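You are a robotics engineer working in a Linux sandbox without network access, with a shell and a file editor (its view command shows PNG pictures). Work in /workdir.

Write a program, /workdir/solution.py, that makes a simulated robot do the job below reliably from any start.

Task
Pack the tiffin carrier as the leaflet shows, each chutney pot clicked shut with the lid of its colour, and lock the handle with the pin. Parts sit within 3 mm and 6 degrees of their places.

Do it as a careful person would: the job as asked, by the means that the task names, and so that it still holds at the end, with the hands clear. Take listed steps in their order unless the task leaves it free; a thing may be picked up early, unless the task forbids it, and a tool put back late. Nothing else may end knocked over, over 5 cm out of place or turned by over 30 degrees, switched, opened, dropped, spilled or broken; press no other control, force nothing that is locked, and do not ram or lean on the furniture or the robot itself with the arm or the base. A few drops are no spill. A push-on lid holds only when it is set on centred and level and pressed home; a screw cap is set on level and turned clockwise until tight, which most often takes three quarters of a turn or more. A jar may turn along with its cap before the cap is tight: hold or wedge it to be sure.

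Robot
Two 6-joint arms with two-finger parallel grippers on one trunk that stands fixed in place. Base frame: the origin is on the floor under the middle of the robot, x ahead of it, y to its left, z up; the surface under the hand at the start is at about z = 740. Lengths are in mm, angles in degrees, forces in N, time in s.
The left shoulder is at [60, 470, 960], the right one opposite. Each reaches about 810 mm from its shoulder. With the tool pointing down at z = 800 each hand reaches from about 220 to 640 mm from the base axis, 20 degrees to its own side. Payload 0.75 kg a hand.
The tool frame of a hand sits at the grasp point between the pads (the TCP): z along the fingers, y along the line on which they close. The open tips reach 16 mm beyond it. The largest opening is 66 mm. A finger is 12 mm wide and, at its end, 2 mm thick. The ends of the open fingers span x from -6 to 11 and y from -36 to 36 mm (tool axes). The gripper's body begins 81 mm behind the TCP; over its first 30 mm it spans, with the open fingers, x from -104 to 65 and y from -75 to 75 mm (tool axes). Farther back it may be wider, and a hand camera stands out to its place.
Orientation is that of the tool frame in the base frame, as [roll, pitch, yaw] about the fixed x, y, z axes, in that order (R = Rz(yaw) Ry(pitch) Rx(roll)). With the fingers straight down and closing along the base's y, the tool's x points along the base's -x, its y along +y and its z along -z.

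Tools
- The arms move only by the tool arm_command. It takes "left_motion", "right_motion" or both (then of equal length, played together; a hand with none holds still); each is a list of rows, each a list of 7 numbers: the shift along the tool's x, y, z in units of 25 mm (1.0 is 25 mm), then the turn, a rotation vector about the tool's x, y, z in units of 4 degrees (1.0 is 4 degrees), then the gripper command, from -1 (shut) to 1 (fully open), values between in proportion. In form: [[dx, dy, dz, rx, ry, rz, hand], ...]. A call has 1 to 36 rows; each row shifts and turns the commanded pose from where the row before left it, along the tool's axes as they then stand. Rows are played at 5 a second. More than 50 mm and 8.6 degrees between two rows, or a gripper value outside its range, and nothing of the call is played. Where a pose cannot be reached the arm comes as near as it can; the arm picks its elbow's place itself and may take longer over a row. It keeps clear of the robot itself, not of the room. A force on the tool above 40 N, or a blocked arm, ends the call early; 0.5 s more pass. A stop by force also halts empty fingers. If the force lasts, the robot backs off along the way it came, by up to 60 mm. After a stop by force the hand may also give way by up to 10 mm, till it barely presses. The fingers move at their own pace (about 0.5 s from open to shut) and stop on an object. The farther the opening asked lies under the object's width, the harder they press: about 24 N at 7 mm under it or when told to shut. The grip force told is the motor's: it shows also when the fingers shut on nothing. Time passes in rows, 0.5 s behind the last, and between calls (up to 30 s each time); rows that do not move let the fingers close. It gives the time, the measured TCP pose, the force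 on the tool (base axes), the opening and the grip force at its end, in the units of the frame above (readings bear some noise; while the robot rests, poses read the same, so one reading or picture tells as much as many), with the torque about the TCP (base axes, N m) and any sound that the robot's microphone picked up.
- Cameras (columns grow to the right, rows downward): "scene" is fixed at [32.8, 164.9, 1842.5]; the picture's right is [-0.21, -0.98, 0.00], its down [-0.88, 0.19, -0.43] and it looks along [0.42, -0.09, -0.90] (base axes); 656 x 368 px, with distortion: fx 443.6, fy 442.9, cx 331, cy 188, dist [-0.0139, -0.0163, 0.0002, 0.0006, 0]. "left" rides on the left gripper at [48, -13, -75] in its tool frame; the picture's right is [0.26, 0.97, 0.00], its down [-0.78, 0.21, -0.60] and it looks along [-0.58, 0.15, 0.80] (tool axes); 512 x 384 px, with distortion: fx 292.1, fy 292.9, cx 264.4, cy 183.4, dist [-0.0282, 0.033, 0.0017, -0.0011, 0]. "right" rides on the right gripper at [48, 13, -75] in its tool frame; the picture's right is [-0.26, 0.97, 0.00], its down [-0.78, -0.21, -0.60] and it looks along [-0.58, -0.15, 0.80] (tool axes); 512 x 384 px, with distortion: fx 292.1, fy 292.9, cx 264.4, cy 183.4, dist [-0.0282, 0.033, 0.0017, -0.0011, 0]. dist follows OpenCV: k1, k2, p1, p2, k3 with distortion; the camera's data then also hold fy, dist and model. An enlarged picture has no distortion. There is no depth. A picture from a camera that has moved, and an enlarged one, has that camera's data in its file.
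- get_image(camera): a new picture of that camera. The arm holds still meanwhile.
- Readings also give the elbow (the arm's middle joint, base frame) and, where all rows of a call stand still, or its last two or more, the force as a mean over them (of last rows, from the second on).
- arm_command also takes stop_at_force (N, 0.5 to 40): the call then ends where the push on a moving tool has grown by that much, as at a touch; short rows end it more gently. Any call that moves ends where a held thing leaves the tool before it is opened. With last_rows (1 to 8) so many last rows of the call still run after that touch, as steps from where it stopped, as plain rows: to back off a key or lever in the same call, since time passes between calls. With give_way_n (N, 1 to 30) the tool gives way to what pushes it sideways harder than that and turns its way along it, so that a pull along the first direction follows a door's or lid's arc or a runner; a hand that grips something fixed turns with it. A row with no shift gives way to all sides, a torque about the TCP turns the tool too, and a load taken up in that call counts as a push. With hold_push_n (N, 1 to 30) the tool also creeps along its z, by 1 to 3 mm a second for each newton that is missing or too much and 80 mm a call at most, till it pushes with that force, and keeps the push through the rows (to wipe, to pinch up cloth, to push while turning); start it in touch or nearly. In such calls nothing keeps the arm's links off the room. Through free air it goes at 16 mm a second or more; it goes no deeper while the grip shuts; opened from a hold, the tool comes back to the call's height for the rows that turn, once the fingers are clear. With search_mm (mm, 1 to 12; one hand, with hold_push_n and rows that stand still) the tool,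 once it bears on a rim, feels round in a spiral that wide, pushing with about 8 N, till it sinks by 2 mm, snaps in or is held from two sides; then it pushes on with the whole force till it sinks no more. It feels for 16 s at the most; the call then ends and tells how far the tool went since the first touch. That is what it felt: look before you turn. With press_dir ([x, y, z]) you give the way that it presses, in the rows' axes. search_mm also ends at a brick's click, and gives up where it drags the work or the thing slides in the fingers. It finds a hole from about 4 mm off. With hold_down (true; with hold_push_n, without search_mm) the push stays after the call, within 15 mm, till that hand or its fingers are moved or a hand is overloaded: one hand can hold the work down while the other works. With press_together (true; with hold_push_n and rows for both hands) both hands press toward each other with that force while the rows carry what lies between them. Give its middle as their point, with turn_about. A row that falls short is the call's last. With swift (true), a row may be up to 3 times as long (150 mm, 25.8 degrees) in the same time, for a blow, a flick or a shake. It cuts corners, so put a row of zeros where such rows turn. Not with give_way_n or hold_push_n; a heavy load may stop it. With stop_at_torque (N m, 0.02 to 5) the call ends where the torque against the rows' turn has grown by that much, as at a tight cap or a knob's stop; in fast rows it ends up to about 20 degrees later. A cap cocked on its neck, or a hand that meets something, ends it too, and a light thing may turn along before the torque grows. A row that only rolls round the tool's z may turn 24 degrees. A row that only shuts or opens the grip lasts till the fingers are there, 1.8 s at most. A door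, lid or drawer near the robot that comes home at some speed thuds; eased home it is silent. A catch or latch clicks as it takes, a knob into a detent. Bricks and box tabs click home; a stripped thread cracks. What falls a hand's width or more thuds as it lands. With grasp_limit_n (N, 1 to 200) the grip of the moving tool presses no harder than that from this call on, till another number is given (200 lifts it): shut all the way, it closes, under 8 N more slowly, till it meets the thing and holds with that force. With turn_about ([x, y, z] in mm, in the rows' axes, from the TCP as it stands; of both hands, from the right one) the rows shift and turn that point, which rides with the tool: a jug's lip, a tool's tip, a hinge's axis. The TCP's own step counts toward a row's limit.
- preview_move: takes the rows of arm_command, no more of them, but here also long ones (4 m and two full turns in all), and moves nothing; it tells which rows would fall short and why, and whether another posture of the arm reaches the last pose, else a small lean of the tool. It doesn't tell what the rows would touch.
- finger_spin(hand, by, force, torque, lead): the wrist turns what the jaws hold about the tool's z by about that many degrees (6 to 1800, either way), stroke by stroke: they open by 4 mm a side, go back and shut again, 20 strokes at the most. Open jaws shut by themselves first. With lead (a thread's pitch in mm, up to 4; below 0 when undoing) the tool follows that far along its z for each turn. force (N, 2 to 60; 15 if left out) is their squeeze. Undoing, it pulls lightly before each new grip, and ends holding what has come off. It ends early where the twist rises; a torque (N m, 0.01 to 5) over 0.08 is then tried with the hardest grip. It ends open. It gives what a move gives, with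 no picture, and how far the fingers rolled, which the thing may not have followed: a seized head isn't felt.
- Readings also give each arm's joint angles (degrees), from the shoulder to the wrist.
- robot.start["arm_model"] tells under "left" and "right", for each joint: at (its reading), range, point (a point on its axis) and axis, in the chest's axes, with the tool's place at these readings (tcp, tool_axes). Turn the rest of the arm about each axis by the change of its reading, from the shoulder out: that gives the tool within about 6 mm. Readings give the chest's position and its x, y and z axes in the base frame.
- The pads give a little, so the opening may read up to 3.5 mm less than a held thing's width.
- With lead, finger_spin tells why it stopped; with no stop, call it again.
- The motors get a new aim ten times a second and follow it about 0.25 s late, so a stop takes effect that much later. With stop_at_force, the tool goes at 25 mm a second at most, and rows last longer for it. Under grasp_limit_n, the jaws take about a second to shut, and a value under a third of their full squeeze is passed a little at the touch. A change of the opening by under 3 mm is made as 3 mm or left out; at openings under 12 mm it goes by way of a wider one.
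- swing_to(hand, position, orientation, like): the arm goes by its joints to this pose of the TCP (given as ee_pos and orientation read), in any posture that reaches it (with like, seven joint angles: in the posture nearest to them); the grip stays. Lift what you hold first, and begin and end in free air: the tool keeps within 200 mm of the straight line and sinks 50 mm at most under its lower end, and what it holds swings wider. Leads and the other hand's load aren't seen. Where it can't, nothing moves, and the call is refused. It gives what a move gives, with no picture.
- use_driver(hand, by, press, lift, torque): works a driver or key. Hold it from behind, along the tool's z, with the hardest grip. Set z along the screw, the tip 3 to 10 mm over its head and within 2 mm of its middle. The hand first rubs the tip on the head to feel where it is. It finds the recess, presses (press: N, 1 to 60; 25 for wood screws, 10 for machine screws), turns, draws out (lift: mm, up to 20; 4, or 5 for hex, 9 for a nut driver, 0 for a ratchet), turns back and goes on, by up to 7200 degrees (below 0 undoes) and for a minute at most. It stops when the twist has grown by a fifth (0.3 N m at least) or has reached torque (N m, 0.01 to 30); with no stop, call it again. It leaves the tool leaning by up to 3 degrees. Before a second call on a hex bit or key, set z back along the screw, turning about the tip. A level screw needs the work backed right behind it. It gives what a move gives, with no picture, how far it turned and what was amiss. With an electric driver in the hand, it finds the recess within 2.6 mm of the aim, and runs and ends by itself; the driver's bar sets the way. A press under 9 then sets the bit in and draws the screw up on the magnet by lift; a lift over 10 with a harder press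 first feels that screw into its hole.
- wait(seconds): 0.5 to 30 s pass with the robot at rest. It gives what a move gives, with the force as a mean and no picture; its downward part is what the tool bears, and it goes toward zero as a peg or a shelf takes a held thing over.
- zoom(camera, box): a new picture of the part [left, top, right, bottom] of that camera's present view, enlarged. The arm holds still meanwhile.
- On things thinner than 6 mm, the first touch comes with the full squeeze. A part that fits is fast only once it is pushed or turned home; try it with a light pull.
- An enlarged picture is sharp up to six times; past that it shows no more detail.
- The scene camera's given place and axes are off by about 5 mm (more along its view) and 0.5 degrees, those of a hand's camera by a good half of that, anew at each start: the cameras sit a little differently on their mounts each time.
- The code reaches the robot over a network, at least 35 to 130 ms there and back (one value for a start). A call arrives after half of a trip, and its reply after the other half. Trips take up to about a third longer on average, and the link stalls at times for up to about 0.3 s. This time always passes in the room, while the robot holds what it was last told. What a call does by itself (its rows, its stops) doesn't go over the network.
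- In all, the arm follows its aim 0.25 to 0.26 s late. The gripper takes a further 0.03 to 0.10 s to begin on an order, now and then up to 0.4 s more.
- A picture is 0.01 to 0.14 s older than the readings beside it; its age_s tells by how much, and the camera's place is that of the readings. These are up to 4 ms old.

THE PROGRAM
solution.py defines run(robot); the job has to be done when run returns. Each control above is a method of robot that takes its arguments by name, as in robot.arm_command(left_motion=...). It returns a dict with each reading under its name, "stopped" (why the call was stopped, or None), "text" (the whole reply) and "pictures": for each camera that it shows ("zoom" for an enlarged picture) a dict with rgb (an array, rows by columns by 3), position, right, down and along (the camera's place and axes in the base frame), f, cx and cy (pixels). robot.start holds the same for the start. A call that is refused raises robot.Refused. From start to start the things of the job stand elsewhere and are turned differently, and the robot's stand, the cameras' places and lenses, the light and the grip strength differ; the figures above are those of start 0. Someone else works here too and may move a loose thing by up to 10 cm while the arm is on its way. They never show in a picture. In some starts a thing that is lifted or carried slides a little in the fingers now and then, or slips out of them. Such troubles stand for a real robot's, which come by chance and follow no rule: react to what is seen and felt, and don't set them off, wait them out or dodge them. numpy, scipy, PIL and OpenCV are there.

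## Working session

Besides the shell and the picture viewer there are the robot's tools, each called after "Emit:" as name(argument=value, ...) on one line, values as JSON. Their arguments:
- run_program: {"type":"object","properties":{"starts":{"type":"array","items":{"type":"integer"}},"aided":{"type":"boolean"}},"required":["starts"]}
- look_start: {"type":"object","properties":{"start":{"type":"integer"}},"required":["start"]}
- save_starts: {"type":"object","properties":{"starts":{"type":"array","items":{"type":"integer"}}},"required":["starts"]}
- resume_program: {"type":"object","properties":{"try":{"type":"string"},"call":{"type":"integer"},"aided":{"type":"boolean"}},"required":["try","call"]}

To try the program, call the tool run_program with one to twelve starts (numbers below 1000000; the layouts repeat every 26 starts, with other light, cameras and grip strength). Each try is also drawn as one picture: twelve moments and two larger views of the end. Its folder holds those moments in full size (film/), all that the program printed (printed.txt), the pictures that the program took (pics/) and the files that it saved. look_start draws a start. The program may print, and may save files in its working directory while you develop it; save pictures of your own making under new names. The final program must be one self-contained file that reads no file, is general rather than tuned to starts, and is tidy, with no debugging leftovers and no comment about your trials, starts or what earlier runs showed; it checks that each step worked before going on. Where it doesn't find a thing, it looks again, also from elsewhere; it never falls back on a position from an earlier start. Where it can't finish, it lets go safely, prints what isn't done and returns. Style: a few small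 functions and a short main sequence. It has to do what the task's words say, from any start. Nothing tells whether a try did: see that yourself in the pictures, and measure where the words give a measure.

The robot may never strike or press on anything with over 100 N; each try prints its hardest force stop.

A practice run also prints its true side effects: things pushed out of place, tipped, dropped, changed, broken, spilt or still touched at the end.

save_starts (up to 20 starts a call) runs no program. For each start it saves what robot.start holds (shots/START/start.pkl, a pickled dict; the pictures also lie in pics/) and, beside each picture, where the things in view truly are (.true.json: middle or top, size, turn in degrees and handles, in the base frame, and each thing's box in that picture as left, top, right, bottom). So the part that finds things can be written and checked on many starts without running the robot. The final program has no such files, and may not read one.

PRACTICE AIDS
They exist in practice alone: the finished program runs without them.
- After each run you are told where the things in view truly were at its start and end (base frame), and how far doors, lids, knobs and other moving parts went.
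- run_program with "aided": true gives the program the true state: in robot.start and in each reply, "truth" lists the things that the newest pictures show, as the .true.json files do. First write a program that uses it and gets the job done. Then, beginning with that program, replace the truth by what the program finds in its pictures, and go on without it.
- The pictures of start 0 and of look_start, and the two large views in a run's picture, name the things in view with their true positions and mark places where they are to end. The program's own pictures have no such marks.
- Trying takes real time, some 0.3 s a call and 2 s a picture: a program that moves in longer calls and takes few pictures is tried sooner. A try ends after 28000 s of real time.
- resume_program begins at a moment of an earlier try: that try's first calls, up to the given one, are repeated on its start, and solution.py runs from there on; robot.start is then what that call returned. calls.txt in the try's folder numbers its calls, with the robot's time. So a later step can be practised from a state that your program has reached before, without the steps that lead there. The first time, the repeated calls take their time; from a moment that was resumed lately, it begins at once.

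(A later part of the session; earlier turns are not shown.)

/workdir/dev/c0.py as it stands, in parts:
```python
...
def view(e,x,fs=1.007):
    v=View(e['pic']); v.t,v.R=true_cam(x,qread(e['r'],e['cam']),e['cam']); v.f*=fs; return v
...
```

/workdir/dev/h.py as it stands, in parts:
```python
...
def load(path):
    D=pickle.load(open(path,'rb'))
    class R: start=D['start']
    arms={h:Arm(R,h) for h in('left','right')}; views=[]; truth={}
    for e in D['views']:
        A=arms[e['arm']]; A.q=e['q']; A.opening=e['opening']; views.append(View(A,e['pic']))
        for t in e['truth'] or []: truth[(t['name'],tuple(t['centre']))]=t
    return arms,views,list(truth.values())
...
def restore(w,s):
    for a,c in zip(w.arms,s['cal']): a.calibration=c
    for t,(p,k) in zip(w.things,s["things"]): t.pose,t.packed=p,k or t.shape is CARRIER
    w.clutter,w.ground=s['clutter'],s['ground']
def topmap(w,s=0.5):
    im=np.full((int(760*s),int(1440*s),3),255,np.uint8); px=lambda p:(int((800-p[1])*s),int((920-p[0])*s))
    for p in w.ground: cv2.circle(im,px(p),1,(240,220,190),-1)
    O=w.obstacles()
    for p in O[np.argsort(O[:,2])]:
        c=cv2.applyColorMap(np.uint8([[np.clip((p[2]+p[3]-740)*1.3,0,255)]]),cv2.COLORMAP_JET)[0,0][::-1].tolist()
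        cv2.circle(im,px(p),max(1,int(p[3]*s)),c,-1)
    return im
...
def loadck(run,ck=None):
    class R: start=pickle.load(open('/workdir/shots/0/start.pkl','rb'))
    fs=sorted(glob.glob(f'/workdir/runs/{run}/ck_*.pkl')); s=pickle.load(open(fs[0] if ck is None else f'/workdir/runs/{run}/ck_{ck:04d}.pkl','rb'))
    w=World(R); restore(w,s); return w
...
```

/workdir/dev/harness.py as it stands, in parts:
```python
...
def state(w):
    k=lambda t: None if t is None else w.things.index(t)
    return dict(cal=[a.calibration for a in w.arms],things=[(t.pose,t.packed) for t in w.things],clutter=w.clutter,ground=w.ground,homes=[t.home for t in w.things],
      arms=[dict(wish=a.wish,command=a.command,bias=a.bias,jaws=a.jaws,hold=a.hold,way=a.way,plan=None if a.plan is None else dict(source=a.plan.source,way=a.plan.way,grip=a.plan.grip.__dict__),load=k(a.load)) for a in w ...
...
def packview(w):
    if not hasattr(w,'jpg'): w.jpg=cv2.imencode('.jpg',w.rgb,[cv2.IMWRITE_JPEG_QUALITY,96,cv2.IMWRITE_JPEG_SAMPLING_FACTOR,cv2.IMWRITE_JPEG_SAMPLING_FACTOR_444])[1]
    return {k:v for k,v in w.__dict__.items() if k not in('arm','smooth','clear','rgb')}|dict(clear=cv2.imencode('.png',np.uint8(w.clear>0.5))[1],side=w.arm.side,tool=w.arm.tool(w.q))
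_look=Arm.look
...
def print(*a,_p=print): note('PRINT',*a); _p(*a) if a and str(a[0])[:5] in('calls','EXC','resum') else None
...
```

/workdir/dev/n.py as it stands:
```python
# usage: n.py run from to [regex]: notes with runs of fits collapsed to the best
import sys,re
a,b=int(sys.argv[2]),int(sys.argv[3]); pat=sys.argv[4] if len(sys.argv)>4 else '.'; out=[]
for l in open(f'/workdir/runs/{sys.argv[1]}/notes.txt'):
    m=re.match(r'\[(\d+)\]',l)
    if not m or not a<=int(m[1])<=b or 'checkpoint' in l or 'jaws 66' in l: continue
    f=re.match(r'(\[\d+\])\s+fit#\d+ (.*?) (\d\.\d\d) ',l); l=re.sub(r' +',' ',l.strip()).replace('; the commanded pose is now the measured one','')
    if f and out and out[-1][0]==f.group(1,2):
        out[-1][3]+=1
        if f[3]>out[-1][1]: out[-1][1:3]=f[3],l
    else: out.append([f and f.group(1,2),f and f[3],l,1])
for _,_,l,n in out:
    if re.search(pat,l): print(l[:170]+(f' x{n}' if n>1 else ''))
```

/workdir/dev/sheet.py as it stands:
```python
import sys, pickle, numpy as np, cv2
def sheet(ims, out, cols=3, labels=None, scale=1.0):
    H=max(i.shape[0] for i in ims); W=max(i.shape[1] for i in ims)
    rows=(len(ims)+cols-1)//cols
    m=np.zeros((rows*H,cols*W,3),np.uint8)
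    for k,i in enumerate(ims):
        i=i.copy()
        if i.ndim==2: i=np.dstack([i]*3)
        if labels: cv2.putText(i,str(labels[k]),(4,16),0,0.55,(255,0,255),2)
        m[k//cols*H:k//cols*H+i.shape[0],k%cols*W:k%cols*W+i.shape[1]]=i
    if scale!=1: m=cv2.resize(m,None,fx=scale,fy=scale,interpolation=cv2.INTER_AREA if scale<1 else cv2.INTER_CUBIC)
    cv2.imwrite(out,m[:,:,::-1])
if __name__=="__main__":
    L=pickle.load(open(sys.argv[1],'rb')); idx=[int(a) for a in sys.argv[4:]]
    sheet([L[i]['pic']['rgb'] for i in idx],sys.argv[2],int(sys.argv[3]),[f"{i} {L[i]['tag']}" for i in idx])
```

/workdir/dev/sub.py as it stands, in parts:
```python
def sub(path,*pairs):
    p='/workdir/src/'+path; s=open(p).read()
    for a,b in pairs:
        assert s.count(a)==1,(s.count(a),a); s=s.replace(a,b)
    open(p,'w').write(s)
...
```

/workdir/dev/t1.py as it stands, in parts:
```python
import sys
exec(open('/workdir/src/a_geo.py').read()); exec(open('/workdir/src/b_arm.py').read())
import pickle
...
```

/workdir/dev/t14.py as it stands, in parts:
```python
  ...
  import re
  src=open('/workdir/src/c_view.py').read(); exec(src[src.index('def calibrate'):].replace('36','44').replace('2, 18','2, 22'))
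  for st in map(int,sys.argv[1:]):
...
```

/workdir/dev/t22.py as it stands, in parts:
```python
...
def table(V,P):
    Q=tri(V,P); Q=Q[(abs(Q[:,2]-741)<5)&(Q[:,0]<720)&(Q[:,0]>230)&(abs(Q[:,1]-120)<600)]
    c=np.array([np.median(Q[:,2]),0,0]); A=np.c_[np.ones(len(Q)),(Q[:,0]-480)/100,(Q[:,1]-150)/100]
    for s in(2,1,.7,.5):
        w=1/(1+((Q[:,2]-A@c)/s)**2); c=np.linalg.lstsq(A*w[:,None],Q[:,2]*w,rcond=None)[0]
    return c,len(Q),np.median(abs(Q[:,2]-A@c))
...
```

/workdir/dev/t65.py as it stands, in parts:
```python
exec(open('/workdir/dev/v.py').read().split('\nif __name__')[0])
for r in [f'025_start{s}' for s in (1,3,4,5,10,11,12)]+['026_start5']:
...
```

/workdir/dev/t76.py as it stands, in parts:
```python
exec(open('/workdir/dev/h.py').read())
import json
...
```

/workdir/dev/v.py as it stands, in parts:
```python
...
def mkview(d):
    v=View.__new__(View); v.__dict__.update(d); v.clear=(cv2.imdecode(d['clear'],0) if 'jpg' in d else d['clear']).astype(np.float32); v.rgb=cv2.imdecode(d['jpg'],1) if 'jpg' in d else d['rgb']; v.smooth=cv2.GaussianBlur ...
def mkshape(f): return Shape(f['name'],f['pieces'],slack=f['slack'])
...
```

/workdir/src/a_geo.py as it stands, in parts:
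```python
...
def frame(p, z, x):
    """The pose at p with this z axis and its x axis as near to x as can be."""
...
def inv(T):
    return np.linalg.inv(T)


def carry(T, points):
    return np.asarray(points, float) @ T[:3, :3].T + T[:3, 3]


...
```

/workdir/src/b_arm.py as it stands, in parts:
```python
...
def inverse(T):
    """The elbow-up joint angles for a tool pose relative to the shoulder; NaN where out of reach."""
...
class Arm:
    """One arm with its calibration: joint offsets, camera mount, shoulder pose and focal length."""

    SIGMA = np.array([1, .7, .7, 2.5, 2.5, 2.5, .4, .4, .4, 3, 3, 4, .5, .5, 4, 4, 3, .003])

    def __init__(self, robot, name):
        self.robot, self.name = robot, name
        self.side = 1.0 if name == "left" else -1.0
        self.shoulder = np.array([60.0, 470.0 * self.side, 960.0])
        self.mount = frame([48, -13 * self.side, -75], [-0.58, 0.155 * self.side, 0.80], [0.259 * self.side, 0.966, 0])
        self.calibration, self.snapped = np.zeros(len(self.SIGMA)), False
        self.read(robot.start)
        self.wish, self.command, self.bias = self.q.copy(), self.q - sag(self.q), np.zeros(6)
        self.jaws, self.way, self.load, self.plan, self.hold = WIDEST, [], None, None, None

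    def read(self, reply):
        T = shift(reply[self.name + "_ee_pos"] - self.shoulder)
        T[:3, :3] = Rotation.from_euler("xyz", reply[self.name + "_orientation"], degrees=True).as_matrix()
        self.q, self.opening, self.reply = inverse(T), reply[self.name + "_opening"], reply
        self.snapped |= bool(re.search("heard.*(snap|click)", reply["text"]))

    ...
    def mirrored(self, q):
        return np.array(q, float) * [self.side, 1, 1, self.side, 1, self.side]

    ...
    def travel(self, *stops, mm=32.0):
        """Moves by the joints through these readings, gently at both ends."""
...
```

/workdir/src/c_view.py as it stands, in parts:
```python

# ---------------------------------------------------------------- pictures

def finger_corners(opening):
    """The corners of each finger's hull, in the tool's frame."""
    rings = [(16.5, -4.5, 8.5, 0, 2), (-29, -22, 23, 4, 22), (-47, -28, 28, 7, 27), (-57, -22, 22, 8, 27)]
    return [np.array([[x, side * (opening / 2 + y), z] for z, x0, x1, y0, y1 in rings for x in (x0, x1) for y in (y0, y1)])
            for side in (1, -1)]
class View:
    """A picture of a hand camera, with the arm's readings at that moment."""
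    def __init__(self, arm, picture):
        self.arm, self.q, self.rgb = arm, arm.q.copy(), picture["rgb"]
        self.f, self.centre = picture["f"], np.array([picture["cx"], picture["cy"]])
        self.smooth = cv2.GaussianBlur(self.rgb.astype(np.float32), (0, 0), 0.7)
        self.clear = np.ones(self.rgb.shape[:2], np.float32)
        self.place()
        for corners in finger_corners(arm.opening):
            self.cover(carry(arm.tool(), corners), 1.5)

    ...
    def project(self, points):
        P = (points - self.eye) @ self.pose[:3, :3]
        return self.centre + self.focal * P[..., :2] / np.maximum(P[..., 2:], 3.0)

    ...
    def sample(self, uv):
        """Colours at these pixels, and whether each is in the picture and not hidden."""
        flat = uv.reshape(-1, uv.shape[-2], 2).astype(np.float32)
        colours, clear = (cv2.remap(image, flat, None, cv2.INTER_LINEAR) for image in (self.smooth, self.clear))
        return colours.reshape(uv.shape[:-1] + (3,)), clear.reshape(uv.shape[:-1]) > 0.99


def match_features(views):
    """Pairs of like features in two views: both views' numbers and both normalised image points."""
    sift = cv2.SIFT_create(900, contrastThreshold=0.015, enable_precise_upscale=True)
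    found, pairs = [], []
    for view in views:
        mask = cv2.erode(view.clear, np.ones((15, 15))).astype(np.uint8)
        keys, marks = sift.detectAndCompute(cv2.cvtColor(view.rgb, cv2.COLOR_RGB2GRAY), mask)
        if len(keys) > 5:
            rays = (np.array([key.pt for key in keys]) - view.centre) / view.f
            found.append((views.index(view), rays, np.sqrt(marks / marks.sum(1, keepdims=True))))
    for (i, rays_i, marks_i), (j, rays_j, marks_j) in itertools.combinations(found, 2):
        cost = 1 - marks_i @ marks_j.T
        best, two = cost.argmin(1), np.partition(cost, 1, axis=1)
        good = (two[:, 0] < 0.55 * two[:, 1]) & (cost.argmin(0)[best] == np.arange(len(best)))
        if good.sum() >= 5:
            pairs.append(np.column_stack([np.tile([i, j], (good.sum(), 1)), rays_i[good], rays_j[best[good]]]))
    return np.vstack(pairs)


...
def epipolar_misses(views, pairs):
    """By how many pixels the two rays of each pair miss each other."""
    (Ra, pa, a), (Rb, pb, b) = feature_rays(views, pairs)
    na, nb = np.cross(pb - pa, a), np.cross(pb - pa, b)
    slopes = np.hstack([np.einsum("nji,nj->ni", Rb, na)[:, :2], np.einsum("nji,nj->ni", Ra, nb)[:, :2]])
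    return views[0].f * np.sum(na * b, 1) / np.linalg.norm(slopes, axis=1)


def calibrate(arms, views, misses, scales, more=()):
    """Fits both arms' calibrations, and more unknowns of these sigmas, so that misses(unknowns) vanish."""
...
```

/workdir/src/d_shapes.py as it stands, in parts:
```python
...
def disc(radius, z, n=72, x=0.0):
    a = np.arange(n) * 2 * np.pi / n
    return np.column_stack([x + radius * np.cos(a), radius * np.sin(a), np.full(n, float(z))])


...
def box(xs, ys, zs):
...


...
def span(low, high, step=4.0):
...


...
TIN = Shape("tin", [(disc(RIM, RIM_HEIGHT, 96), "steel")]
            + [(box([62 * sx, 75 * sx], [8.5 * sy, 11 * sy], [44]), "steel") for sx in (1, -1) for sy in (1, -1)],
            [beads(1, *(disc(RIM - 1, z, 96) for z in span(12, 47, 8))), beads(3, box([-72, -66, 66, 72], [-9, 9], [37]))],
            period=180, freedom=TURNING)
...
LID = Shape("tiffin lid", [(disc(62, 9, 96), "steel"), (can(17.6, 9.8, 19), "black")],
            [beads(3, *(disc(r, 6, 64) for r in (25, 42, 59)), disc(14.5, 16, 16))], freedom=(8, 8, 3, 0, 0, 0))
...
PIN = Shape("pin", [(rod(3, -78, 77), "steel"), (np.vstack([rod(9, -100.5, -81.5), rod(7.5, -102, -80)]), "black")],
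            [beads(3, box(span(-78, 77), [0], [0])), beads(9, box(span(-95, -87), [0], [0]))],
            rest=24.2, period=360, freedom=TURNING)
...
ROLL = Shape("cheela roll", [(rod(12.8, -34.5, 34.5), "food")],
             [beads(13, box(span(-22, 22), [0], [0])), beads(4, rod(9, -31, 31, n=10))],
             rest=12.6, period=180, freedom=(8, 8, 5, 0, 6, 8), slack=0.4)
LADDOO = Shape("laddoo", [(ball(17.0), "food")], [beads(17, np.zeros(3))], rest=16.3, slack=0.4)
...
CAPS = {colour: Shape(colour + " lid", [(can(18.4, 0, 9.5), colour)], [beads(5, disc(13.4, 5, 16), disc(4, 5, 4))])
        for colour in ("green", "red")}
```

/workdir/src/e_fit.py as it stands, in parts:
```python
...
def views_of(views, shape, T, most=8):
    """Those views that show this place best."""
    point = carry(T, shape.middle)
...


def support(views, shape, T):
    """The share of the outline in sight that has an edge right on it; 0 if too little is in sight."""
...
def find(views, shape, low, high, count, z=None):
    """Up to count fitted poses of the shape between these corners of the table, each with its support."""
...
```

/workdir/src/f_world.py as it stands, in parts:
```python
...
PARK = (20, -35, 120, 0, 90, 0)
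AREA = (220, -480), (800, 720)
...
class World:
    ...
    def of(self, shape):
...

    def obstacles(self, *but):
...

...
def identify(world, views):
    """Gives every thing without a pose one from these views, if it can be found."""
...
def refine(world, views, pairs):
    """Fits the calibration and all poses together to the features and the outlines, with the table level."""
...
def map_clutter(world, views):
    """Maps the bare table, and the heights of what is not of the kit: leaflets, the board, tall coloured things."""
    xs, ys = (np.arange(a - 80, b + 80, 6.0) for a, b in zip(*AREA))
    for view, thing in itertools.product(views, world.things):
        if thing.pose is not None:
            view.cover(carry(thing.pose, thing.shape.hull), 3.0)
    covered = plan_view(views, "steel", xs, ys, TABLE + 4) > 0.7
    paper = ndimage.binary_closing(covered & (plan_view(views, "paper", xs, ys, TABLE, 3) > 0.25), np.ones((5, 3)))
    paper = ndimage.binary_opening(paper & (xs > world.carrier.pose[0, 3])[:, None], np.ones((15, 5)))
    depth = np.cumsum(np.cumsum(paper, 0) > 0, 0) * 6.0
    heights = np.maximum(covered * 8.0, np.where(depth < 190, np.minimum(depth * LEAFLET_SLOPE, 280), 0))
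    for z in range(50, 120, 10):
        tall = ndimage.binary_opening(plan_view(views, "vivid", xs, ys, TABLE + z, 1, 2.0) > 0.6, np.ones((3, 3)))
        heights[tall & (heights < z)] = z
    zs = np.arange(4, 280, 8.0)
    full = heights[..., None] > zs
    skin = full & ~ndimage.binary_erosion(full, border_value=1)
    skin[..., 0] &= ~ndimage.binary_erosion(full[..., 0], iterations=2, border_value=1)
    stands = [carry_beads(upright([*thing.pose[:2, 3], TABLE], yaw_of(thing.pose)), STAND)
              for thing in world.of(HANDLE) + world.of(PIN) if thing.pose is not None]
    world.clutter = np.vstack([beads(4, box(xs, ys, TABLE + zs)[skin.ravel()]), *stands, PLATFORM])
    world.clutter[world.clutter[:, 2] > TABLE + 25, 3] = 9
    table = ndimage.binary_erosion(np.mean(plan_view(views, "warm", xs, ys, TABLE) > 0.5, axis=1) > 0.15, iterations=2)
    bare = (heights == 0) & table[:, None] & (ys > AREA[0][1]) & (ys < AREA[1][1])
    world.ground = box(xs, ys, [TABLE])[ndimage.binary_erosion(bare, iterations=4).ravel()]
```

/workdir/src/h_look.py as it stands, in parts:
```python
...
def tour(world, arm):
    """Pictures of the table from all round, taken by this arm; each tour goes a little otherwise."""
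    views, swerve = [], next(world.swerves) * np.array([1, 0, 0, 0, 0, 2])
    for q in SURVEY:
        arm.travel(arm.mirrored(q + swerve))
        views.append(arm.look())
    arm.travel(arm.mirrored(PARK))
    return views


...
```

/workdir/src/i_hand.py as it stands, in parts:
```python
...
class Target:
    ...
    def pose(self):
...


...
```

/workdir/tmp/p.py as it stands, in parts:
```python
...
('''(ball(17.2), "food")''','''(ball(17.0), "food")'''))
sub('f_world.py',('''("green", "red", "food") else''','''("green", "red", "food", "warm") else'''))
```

View /workdir/tmp/a.png

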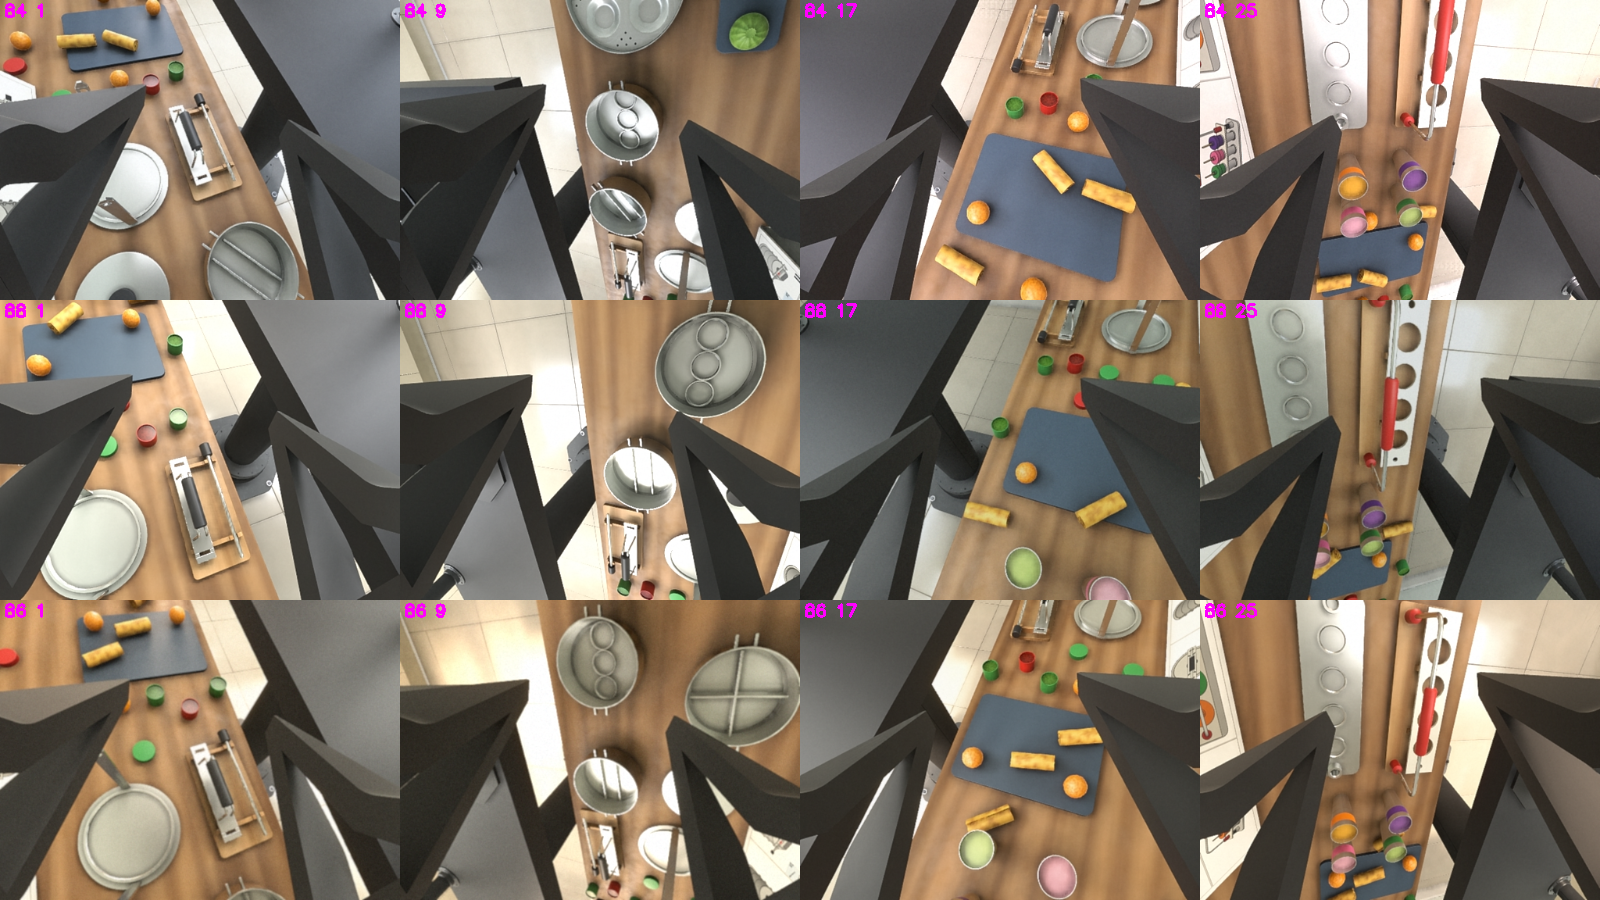

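```bash
cd /workdir; cat >> dev/h.py <<'E'
import json
def resurvey(run):
    """world with the checkpoint's calibration and the survey's views rebuilt from the saved pictures"""
    w=loadck(run); V=[]
    for k,f in enumerate(sorted(glob.glob(f'/workdir/runs/{run}/pics/*_zoom.png'))[:32]):
        j=json.load(open(f[:-3]+'json')); arm=w.arms[k//16]
        C=frame(j['position'],j['along'],j['right']); T=C@inv(arm.mount); T[:3,3]-=arm.shoulder
        arm.q=inverse(T); arm.opening=66.0; V.append(View(arm,dict(rgb=np.ascontiguousarray(cv2.imread(f)[:,:,::-1]),f=j['f'],cx=j['cx'],cy=j['cy'])))
    return w,V
E
cat > dev/t77.py <<'E'
exec(open('/workdir/dev/h.py').read())
for r in sorted(glob.glob('/workdir/runs/02[589]_*')):
    r=r.split('/')[-1]
    try: w,V=resurvey(r)
    except Exception as e: print(r,'x',e); continue
    g=box(span(320,580,10),span(-300,600,10),[740]); o=w.obstacles(); g=g[cKDTree(o[:,:2]).query(g[:,:2])[0]>15]
    s=r
    for vs in (V[:16],V[16:]):
        C=[]
        for v in vs:
            c,ok=v.sample(v.project(g[None])); C.append(c[ok])
        C=np.vstack(C); L=np.log(C+4); a,b=L[:,0]-L[:,1],L[:,1]-L[:,2]; k=(a+b>0.3)
        s+=f'  | a {np.median(a[k]):.2f} b {np.median(b[k]):.2f} a+b {np.percentile((a+b)[k],[10,50,90])} R {np.median(C[k,0]):.0f}'
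    print(s,len(w.ground))
E
python3 dev/t77.py
```

```text
025_start1  | a 0.33 b 0.43 a+b [0.64 0.76 0.82] R 164  | a 0.31 b 0.38 a+b [0.57 0.69 0.74] R 157 10668
025_start10  | a 0.32 b 0.44 a+b [0.58 0.77 0.9 ] R 166  | a 0.30 b 0.45 a+b [0.58 0.74 0.85] R 164 10673
025_start11  | a 0.27 b 0.37 a+b [0.48 0.65 0.7 ] R 151  | a 0.30 b 0.37 a+b [0.58 0.67 0.73] R 197 10083
025_start12  | a 0.26 b 0.34 a+b [0.47 0.6  0.67] R 168  | a 0.27 b 0.37 a+b [0.55 0.64 0.7 ] R 169 10268
025_start3  | a 0.27 b 0.39 a+b [0.52 0.66 0.73] R 176  | a 0.28 b 0.41 a+b [0.59 0.69 0.75] R 159 10526
025_start4  | a 0.21 b 0.32 a+b [0.41 0.53 0.59] R 160  | a 0.24 b 0.36 a+b [0.53 0.61 0.66] R 163 10107
025_start5  | a 0.30 b 0.38 a+b [0.56 0.68 0.74] R 183  | a 0.31 b 0.41 a+b [0.67 0.73 0.79] R 160 10320
025_start6  | a 0.28 b 0.35 a+b [0.47 0.63 0.69] R 153  | a 0.23 b 0.35 a+b [0.53 0.58 0.63] R 143 10056
028_start26  | a 0.26 b 0.35 a+b [0.49 0.62 0.69] R 171  | a 0.31 b 0.38 a+b [0.6  0.69 0.75] R 165 8886
028_start28  | a 0.24 b 0.31 a+b [0.42 0.55 0.6 ] R 146  | a 0.25 b 0.37 a+b [0.57 0.62 0.67] R 151 132
028_start30  | a 0.26 b 0.36 a+b [0.47 0.62 0.69] R 173  | a 0.26 b 0.37 a+b [0.55 0.64 0.69] R 166 7141
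028_start33  | a 0.36 b 0.44 a+b [0.63 0.8  0.86] R 169  | a 0.32 b 0.41 a+b [0.62 0.72 0.78] R 159 9387
028_start35  | a 0.28 b 0.40 a+b [0.56 0.69 0.74] R 149  | a 0.28 b 0.40 a+b [0.61 0.68 0.75] R 125 9374
028_start38  | a 0.23 b 0.33 a+b [0.44 0.56 0.61] R 152  | a 0.30 b 0.40 a+b [0.6  0.69 0.75] R 150 7592
028_start57  | a 0.31 b 0.44 a+b [0.59 0.75 0.85] R 181  | a 0.33 b 0.49 a+b [0.72 0.83 0.9 ] R 175 9425
028_start63  | a 0.27 b 0.35 a+b [0.46 0.62 0.67] R 166  | a 0.29 b 0.38 a+b [0.59 0.67 0.73] R 147 8589
029_start78  | a 0.30 b 0.45 a+b [0.58 0.75 0.82] R 169  | a 0.31 b 0.43 a+b [0.64 0.75 0.81] R 150 9167
029_start79  | a 0.30 b 0.38 a+b [0.54 0.69 0.75] R 168  | a 0.30 b 0.40 a+b [0.54 0.7  0.76] R 159 9575
029_start80  | a 0.26 b 0.39 a+b [0.52 0.65 0.71] R 169  | a 0.29 b 0.44 a+b [0.67 0.73 0.78] R 159 9033
029_start81  | a 0.32 b 0.41 a+b [0.53 0.74 0.8 ] R 169  | a 0.30 b 0.42 a+b [0.58 0.72 0.78] R 136 9638
029_start82  | a 0.24 b 0.37 a+b [0.45 0.61 0.69] R 160  | a 0.30 b 0.40 a+b [0.63 0.71 0.77] R 151 8973
029_start84  | a 0.23 b 0.30 a+b [0.41 0.53 0.58] R 149  | a 0.30 b 0.31 a+b [0.56 0.61 0.66] R 158 0
029_start86  | a 0.29 b 0.41 a+b [0.54 0.7  0.76] R 162  | a 0.30 b 0.42 a+b [0.64 0.71 0.77] R 155 9275
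029_start87  | a 0.31 b 0.39 a+b [0.55 0.7  0.76] R 175  | a 0.37 b 0.43 a+b [0.72 0.81 0.87] R 157 9497
029_start88  | a 0.25 b 0.34 a+b [0.48 0.59 0.65] R 190  | a 0.24 b 0.37 a+b [0.48 0.61 0.68] R 135 4374
029_start90  | a 0.26 b 0.40 a+b [0.5  0.66 0.72] R 146  | a 0.33 b 0.46 a+b [0.68 0.79 0.84] R 150 9428
```

```bash
cd /workdir; cat > dev/t78.py <<'E'
exec(open('/workdir/dev/h.py').read())
R=[]
for r in sorted(glob.glob('/workdir/runs/02[589]_*')):
    r=r.split('/')[-1]
    w,V=resurvey(r)
    for vs in (V[:16],V[16:]):
        L=np.log(np.vstack([v.smooth[::6,::6].reshape(-1,3) for v in vs])+4); ab=-np.diff(L,axis=1); k=ab.sum(1)>0.4
        row=list(np.median(ab[k],0))
        for sh,pts in ((LID,np.vstack([disc(35,9),disc(50,9)])),(CAPS['green'],disc(8,9.5)),(CAPS['red'],disc(8,9.5)),(LADDOO,disc(4,14)),(ROLL,box(span(-20,20),[0],[12]))):
            C=[]
            for t in w.of(sh):
                for v in vs:
                    c,ok=v.sample(v.project(carry(t.pose,pts)[None])); ok&=(c.max(-1)<240); C.append(c[ok])
            C=np.vstack(C); row+=list(np.median(-np.diff(np.log(C+4),axis=1),0)) if len(C)>10 else [np.nan]*2
        R.append(row)
R=np.array(R); print(np.nanmean(R,0)); print(np.nanstd(R,0)); print(np.nanstd(R-np.tile(R[:,:2],6),0)); print(R[:,:2].min(0),R[:,:2].max(0))
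E
python3 dev/t78.py
```

```text
[ 0.29  0.38  0.01  0.11 -0.62  0.64  1.07  0.17  0.35  0.67  0.26  0.67]
[0.03 0.04 0.03 0.03 0.04 0.05 0.17 0.05 0.06 0.12 0.05 0.12]
[0.   0.   0.01 0.01 0.03 0.02 0.16 0.02 0.06 0.12 0.04 0.12]
[0.21 0.3 ] [0.38 0.47]
```

```bash
cd /workdir; python3 - <<'E'
import sys; sys.path.insert(0,'/workdir/dev')
from sub import *
sub('b_arm.py',("self.calibration, self.snapped = np.zeros(len(self.SIGMA)), False","self.calibration, self.tint, self.snapped = np.zeros(len(self.SIGMA)), np.ones(3, np.float32), False"),
 ('"""One arm with its calibration: joint offsets, camera mount, shoulder pose and focal length."""','"""One arm with its calibration (joint offsets, camera mount, shoulder pose, focal length) and its camera\'s tint."""'))
sub('c_view.py',("(0, 0), 0.7)\n","(0, 0), 0.7) * arm.tint\n"),
("def match_features(views):",'''def balance_colours(arm, views):
    """Takes the colour cast out of this arm's pictures, by the hue of the wooden table."""
    hues = -np.diff(np.log(np.vstack([view.smooth[::6, ::6].reshape(-1, 3) for view in views]) + 4))
    red, blue = np.median(hues[hues.sum(1) > 0.4], axis=0) - WOOD
    for colours in [arm.tint] + [view.smooth for view in views]:
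        colours *= np.exp([-red, 0, blue])


def match_features(views):'''),
("# ---------------------------------------------------------------- pictures\n","\n# ---------------------------------------------------------------- pictures\n\nWOOD = np.array([0.29, 0.38])\n\n"))
sub('h_look.py',("    arm.travel(arm.mirrored(PARK))\n    return views","    arm.travel(arm.mirrored(PARK))\n    balance_colours(arm, views)\n    return views"))
sub('f_world.py',('TABLE) > 0.5, axis=1)','TABLE) > 0.3, axis=1)'))
E
sed -i 's/cal=\[a.calibration for a in w.arms\],things=\[(t.pose,t.packed) for t in w.things\],clutter=w.clutter,ground=w.ground,homes/tints=[a.tint for a in w.arms],&/' dev/harness.py
python3 - <<'E'
p='/workdir/dev/harness.py'; s=open(p).read()
s=s.replace("    w.clutter,w.ground=s['clutter'],s['ground']\n","    w.clutter,w.ground=s['clutter'],s['ground']\n    for a,t in zip(w.arms,s.get('tints',[])): a.tint=t\n")
s=s.replace("dict(clear=cv2.imencode","dict(tint=w.arm.tint.copy(),clear=cv2.imencode")
open(p,'w').write(s)
p='/workdir/dev/v.py'; s=open(p).read()
s=s.replace("(0,0),0.7); return v","(0,0),0.7)*d.get('tint',np.float32(1)); return v"); open(p,'w').write(s)
E
cat > dev/t79.py <<'E'
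exec(open('/workdir/dev/h.py').read())
ims=[]
for r in ['029_start84','029_start88','028_start28','028_start57']:
    w,V=resurvey(r); balance_colours(w.arms[0],V[:16]); balance_colours(w.arms[1],V[16:])
    old=[t.pose for t in w.things]
    for t in w.things: t.pose=None
    identify(w,V); print(r,[a.tint for a in w.arms],[t.name for t in w.things if t.pose is None], max(min(np.linalg.norm((t.pose-o)[:3,3]) for o in old) for t in w.things if t.pose is not None))
    map_clutter(w,V); ims.append(topmap(w))
sheet(ims,'/workdir/tmp/a.png',2)
E
python3 dev/t79.py; python3 dev/n.py 029_start86 890 990 | cut -c1-200 | head -40; ls runs/029_start86/film; sed -n 912,925p runs/029_start86/calls.txt
```

```text
029_start84 [array([1.06, 1.  , 0.92], dtype=float32), array([0.99, 1.  , 0.93], dtype=float32)] ['quartered tin'] 273.9154811207335
029_start88 [array([1.04, 1.  , 0.97], dtype=float32), array([1.05, 1.  , 0.99], dtype=float32)] ['quartered tin'] 5.991508119980174
028_start28 [array([1.05, 1.  , 0.94], dtype=float32), array([1.05, 1.  , 0.99], dtype=float32)] [] 8.465764484295766
028_start57 [array([0.98, 1.  , 1.05], dtype=float32), array([0.97, 1.  , 1.09], dtype=float32)] [] 7.613461270367772
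[891] fit#530 tiffin lid 0.84 [ 0. 0.2 -1.1] [0. 0. 0.]
[894] fit#531 tiffin lid 0.81 [ 0.2 -0.1 -0.1] [0. 0. 0.]
[896] jaws 0.00 -> 34.30 F 25.50 miss [0. 0.3 0.4] [0.1 0.3 0.4]
[898] jaws 39.00 -> 39.50 F 0.10 miss [ 0.4 -0.2 0.4] [ 0.4 -0.2 0.3]
[903] fit#532 tiffin lid 0.96 [-0.5 0.5 0.8] [ 0.1 0.6 -0. ] x2
[906] fit#534 tiffin lid 0.66 [-0.3 0.6 0. ] [0. 0. 0.] x3
[906] fit#537 base 0.95 [ 0.9 -1.1 -0. ] [0. 0. 0.]
[906] seat [-0.9 1.1 0. ] [ 0.3 -0.1 -0. ]
[906] fit#540 uprights 0.88 [0.1 0. 0. ] [0. 0. 0.3] x5
[906] SEEN tiffin lid [0.4 0.5 0.7] [ 0. 0. -0.3] 0.96 misfit 0.77 in carrier [1. 1.] [([1.0, 1.0, 141.0], '', 0)]
[907] PLAN handle left 0.05 l-5 t10 d0 [344.8 217.7 760.8] -> [480.5 242.9 891.2]
[911] fit#543 handle 0.64 [ 0.3 -1.5 -1.3] [0. 0. 0.2]
[914] fit#544 handle 0.70 [ 1. -0.3 -3.3] [ 0. 0. -0.3]
[916] jaws 0.00 -> 17.10 F 25.10 miss [-0.2 -1.7 -0.1] [-0.2 -1.6 -0.1]
[919] PRINT the left arm stopped: stopped in row 5 (left hand): the held thing left the tool
[937] FOUND handle [496.9 -89.3 760.5] [([298.0, 210.0, 775.0], 89)]
[946] fit#545 tiffin lid 0.84 [-0.6 -0.1 0.4] [0. 0. 0.]
[946] PLAN handle left 0.28 l-28 t-20 d0 [496.9 -89.3 760.5] -> [479.8 242.8 891.6]
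[950] fit#546 handle 0.18 [-0.8 0. -0. ] [ 0. 0. -0.3]
[950] PRINT the handle is not where it was
00_0s.png
01_54s.png
02_173s.png
03_292s.png
04_583s.png
05_910s.png
06_1261s.png
07_1563s.png
08_2136s.png
09_2630s.png
10_3410s.png
11_3710s.png
912 2688.1 s arm_command
913 2693.0 s arm_command
914 2693.1 s zoom
915 2698.8 s arm_command
916 2700.0 s arm_command
917 2701.8 s arm_command
918 2703.5 s arm_command
919 2704.2 s swing_to
920 2706.5 s arm_command
921 2707.9 s arm_command
922 2707.9 s zoom
923 2710.2 s arm_command
924 2711.2 s arm_command
925 2711.2 s zoom
```

View /workdir/tmp/a.png

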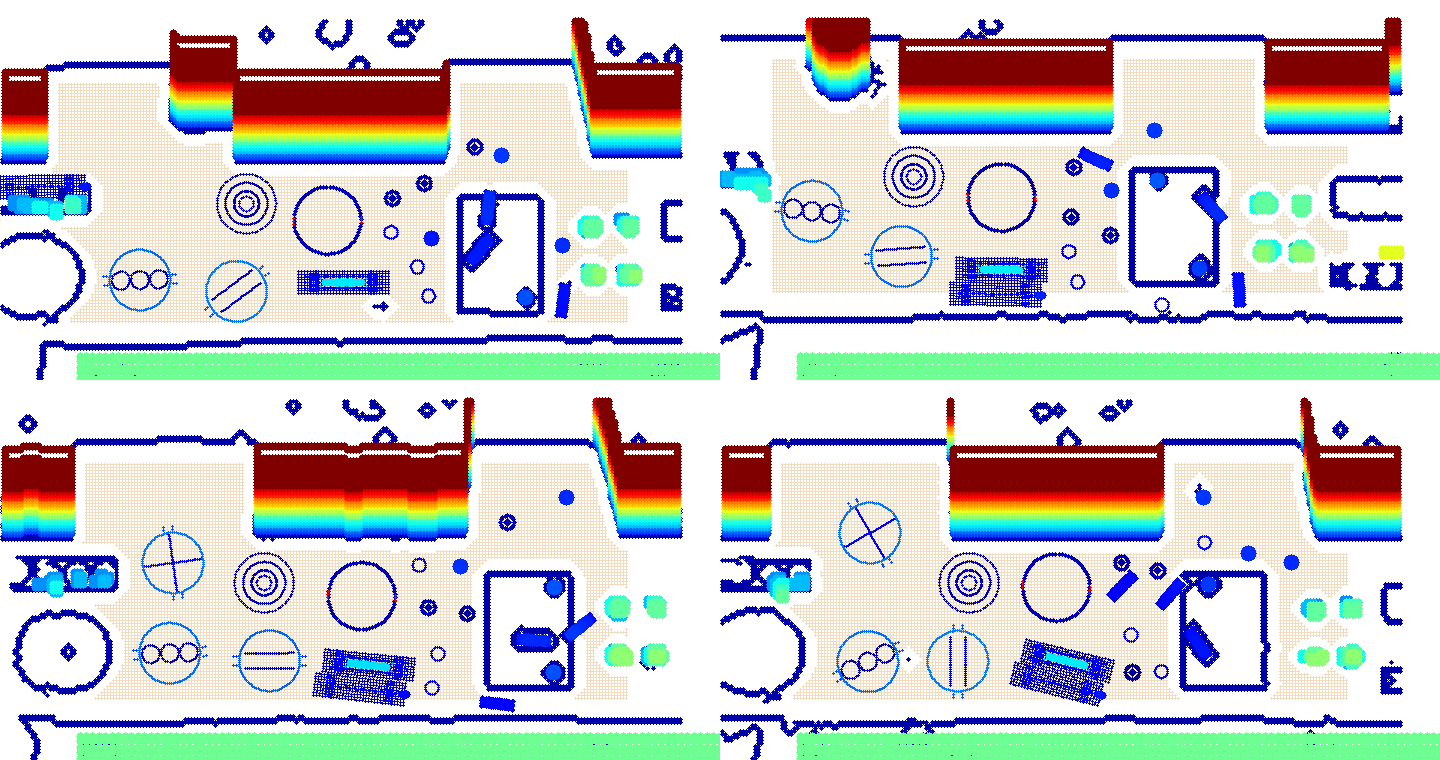

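```bash
cd /workdir; cat > dev/t80.py <<'E'
exec(open('/workdir/dev/h.py').read())
for r in ['029_start84','029_start88']:
  for bal in (0,1):
    w,V=resurvey(r)
    if bal: balance_colours(w.arms[0],V[:16]); balance_colours(w.arms[1],V[16:])
    print(r,bal,'epi',np.median(abs(epipolar_misses(V,match_features(V)))))
    print('  support at old',[(t.name[:6],round(support(views_of(V,t.shape.rough,t.pose),t.shape.rough,t.pose),2)) for t in w.things[1:7]])
    print('  TIN',[(T[:2,3].round().tolist(),round(s,2)) for T,s in find(V,TIN,*AREA,10)][:6],w.things[3].pose[:2,3])
    print('  PIN',[(T[:2,3].round().tolist(),round(s,2)) for T,s in find(V,PIN,*AREA,6)][:6],w.things[6].pose[:2,3])
E
python3 dev/t80.py
```

```text
029_start84 0 epi 1.4898305988789815
  support at old [('ribbed', np.float64(0.36)), ('three-', np.float64(0.36)), ('quarte', np.float64(0.24)), ('tiffin', np.float64(0.42)), ('handle', np.float64(0.28)), ('pin', np.float64(0.4))]
  TIN [([361.0, 521.0], np.float64(0.42)), ([338.0, 328.0], np.float64(0.41)), ([685.0, 418.0], np.float64(0.28)), ([373.0, 689.0], np.float64(0.19)), ([508.0, 293.0], np.float64(0.13)), ([473.0, 143.0], np.float64(0.12))] [682.96 417.75]
  PIN [([546.0, 720.0], np.float64(0.52)), ([305.0, 123.0], np.float64(0.42)), ([304.0, 195.0], np.float64(0.29)), ([179.0, 719.0], np.float64(0.02)), ([130.0, 610.0], np.float64(0.0)), ([194.0, -570.0], np.float64(0.0))] [305.38 122.72]
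029_start84 1 epi 1.4898305988789815
  support at old [('ribbed', np.float64(0.48)), ('three-', np.float64(0.43)), ('quarte', np.float64(0.28)), ('tiffin', np.float64(0.43)), ('handle', np.float64(0.28)), ('pin', np.float64(0.4))]
  TIN [([361.0, 521.0], np.float64(0.51)), ([338.0, 329.0], np.float64(0.5)), ([685.0, 418.0], np.float64(0.33)), ([373.0, 688.0], np.float64(0.2)), ([475.0, 143.0], np.float64(0.15)), ([527.0, 714.0], np.float64(0.11))] [682.96 417.75]
  PIN [([546.0, 720.0], np.float64(0.48)), ([305.0, 123.0], np.float64(0.46)), ([349.0, -571.0], np.float64(0.23)), ([307.0, 53.0], np.float64(0.22)), ([179.0, 719.0], np.float64(0.02)), ([194.0, -570.0], np.float64(0.0))] [305.38 122.72]
029_start88 0 epi 1.4635867678717973
  support at old [('ribbed', np.float64(0.32)), ('three-', np.float64(0.42)), ('quarte', np.float64(0.16)), ('tiffin', np.float64(0.45)), ('handle', np.float64(0.46)), ('pin', np.float64(0.45))]
  TIN [([497.0, 616.0], np.float64(0.51)), ([407.0, 438.0], np.float64(0.47)), ([742.0, 556.0], np.float64(0.3)), ([428.0, 769.0], np.float64(0.21)), ([549.0, 422.0], np.float64(0.11)), ([517.0, 216.0], np.float64(0.11))] [738.14 558.2 ]
  PIN [([332.0, 249.0], np.float64(0.49)), ([330.0, 181.0], np.float64(0.28)), ([393.0, -526.0], np.float64(0.21)), ([168.0, 732.0], np.float64(0.0)), ([204.0, -570.0], np.float64(0.0)), ([130.0, 644.0], np.float64(0.0))] [330.75 249.09]
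029_start88 1 epi 1.4635867678717973
  support at old [('ribbed', np.float64(0.35)), ('three-', np.float64(0.46)), ('quarte', np.float64(0.18)), ('tiffin', np.float64(0.44)), ('handle', np.float64(0.47)), ('pin', np.float64(0.45))]
  TIN [([497.0, 617.0], np.float64(0.53)), ([407.0, 439.0], np.float64(0.51)), ([742.0, 556.0], np.float64(0.32)), ([431.0, 767.0], np.float64(0.15)), ([517.0, 216.0], np.float64(0.11)), ([564.0, 428.0], np.float64(0.08))] [738.14 558.2 ]
  PIN [([331.0, 249.0], np.float64(0.49)), ([330.0, 182.0], np.float64(0.29)), ([393.0, -525.0], np.float64(0.2)), ([168.0, 732.0], np.float64(0.0)), ([204.0, -570.0], np.float64(0.0)), ([130.0, 644.0], np.float64(0.0))] [330.75 249.09]
```

```bash
cd /workdir; cat > dev/t80.py <<'E'
exec(open('/workdir/dev/h.py').read())
def offline(r):
    w,V=resurvey(r); old=[t.pose for t in w.things]
    for t in w.things: t.pose=None
    for a in w.arms: a.calibration=a.calibration*0
    balance_colours(w.arms[0],V[:16]); balance_colours(w.arms[1],V[16:])
    pairs=match_features(V)
    calibrate(w.arms,V,lambda _: epipolar_misses(V,pairs),[24,16,12,8,6,4,3,2,1.5,1,.7,.5,.5])
    identify(w,V); m0=[t.name for t in w.things if t.pose is None]; refine(w,V,pairs); identify(w,V)
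    d=[(round(min(np.linalg.norm((t.pose-o)[:3,3]) for o,u in zip(old,w.things) if u.shape is t.shape and o is not None),1),t.name) for t in w.things if t.pose is not None]
    sup=[round(float(support(views_of(V,t.shape.rough,t.pose),t.shape.rough,t.pose)),2) for t in w.things[:7] if t.pose is not None]
    return w,V,f'{r} epi {np.median(abs(epipolar_misses(V,pairs))):.2f} {m0} {[t.name for t in w.things if t.pose is None]} {float(max(d)[0])} {max(d)[1]} {sup}'
if __name__=='__main__':
  for r in sys.argv[1:]:
    w,V,s=offline(r); map_clutter(w,V); print(s,len(w.ground),flush=True); cv2.imwrite(f'/workdir/tmp/map_{r}.png',topmap(w,0.35)[:,:,::-1])
E
R=$(ls runs | grep -E '^02[89]'); export OMP_NUM_THREADS=1 OPENBLAS_NUM_THREADS=1; (python3 dev/t80.py $(echo "$R" | head -9) > tmp/o1.txt 2>&1 &) ; timeout 570 python3 dev/t80.py $(echo "$R" | tail -9) > tmp/o2.txt 2>&1; sleep 5; cat tmp/o1.txt tmp/o2.txt
```

```text
028_start26 epi 0.68 [] [] 1.7 cheela roll [0.93, 0.57, 0.56, 0.49, 1.0, 0.8, 0.69] 9072
028_start28 epi 0.54 [] [] 1.0 laddoo [0.93, 0.65, 0.55, 0.55, 0.99, 0.83, 0.74] 9178
028_start30 epi 0.45 [] [] 1.2 three-well tin [0.94, 0.55, 0.47, 0.42, 1.0, 0.75, 0.69] 9290
028_start33 epi 0.46 [] [] 1.5 laddoo [0.95, 0.62, 0.53, 0.51, 0.99, 0.85, 0.76] 9233
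028_start35 epi 0.43 [] [] 1.1 laddoo [0.95, 0.69, 0.69, 0.63, 0.99, 0.78, 0.68] 9481
028_start38 epi 0.68 [] [] 1.4 laddoo [0.95, 0.58, 0.46, 0.4, 0.96, 0.75, 0.74] 9392
028_start57 epi 0.69 [] [] 0.9 laddoo [0.93, 0.48, 0.4, 0.43, 0.98, 0.81, 0.78] 9394
028_start63 epi 0.54 [] [] 1.1 laddoo [0.89, 0.6, 0.52, 0.37, 0.99, 0.81, 0.76] 9310
029_start79 epi 0.41 [] [] 1.1 quartered tin [0.93, 0.6, 0.5, 0.56, 0.94, 0.79, 0.77] 9663
029_start80 epi 0.62 [] [] 1.1 laddoo [0.93, 0.48, 0.39, 0.41, 0.99, 0.8, 0.72] 9190
029_start81 epi 0.39 [] [] 1.8 quartered tin [0.95, 0.61, 0.5, 0.58, 0.97, 0.81, 0.82] 9730
029_start82 epi 0.48 [] [] 0.5 three-well tin [0.94, 0.65, 0.58, 0.48, 1.0, 0.77, 0.8] 9041
029_start84 epi 0.57 [] [] 0.7 green lid [0.95, 0.58, 0.55, 0.3, 0.98, 0.78, 0.72] 9537
029_start86 epi 0.46 [] [] 1.1 pin [0.93, 0.39, 0.37, 0.46, 0.96, 0.77, 0.82] 9488
029_start87 epi 0.52 [] [] 1.6 laddoo [0.94, 0.6, 0.63, 0.54, 0.99, 0.76, 0.65] 9445
029_start88 epi 0.50 [] [] 0.7 cheela roll [0.93, 0.51, 0.61, 0.27, 0.95, 0.77, 0.76] 9144
```

```bash
cd /workdir; ls runs/029_start86/pics | awk -F_ '$1>=905 && $1<=945' | grep png | tr '\n' ' '; python3 - <<'E'
import sys,cv2,glob; sys.path.insert(0,'/workdir/dev')
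from sheet import sheet
fs=[f for f in sorted(glob.glob('/workdir/runs/029_start86/pics/*_zoom.png')) if 910<=int(f.split('/')[-1].split('_')[0])<=932]
sheet([cv2.imread(f)[:,:,::-1] for f in fs[:6]],'/workdir/tmp/a.png',3,[f[-14:] for f in fs])
E
```

```text
905_zoom.png 910_zoom.png 912_zoom.png 922_zoom.png 927_zoom.png 930_zoom.png 935_zoom.png 940_zoom.png 942_zoom.png 
```

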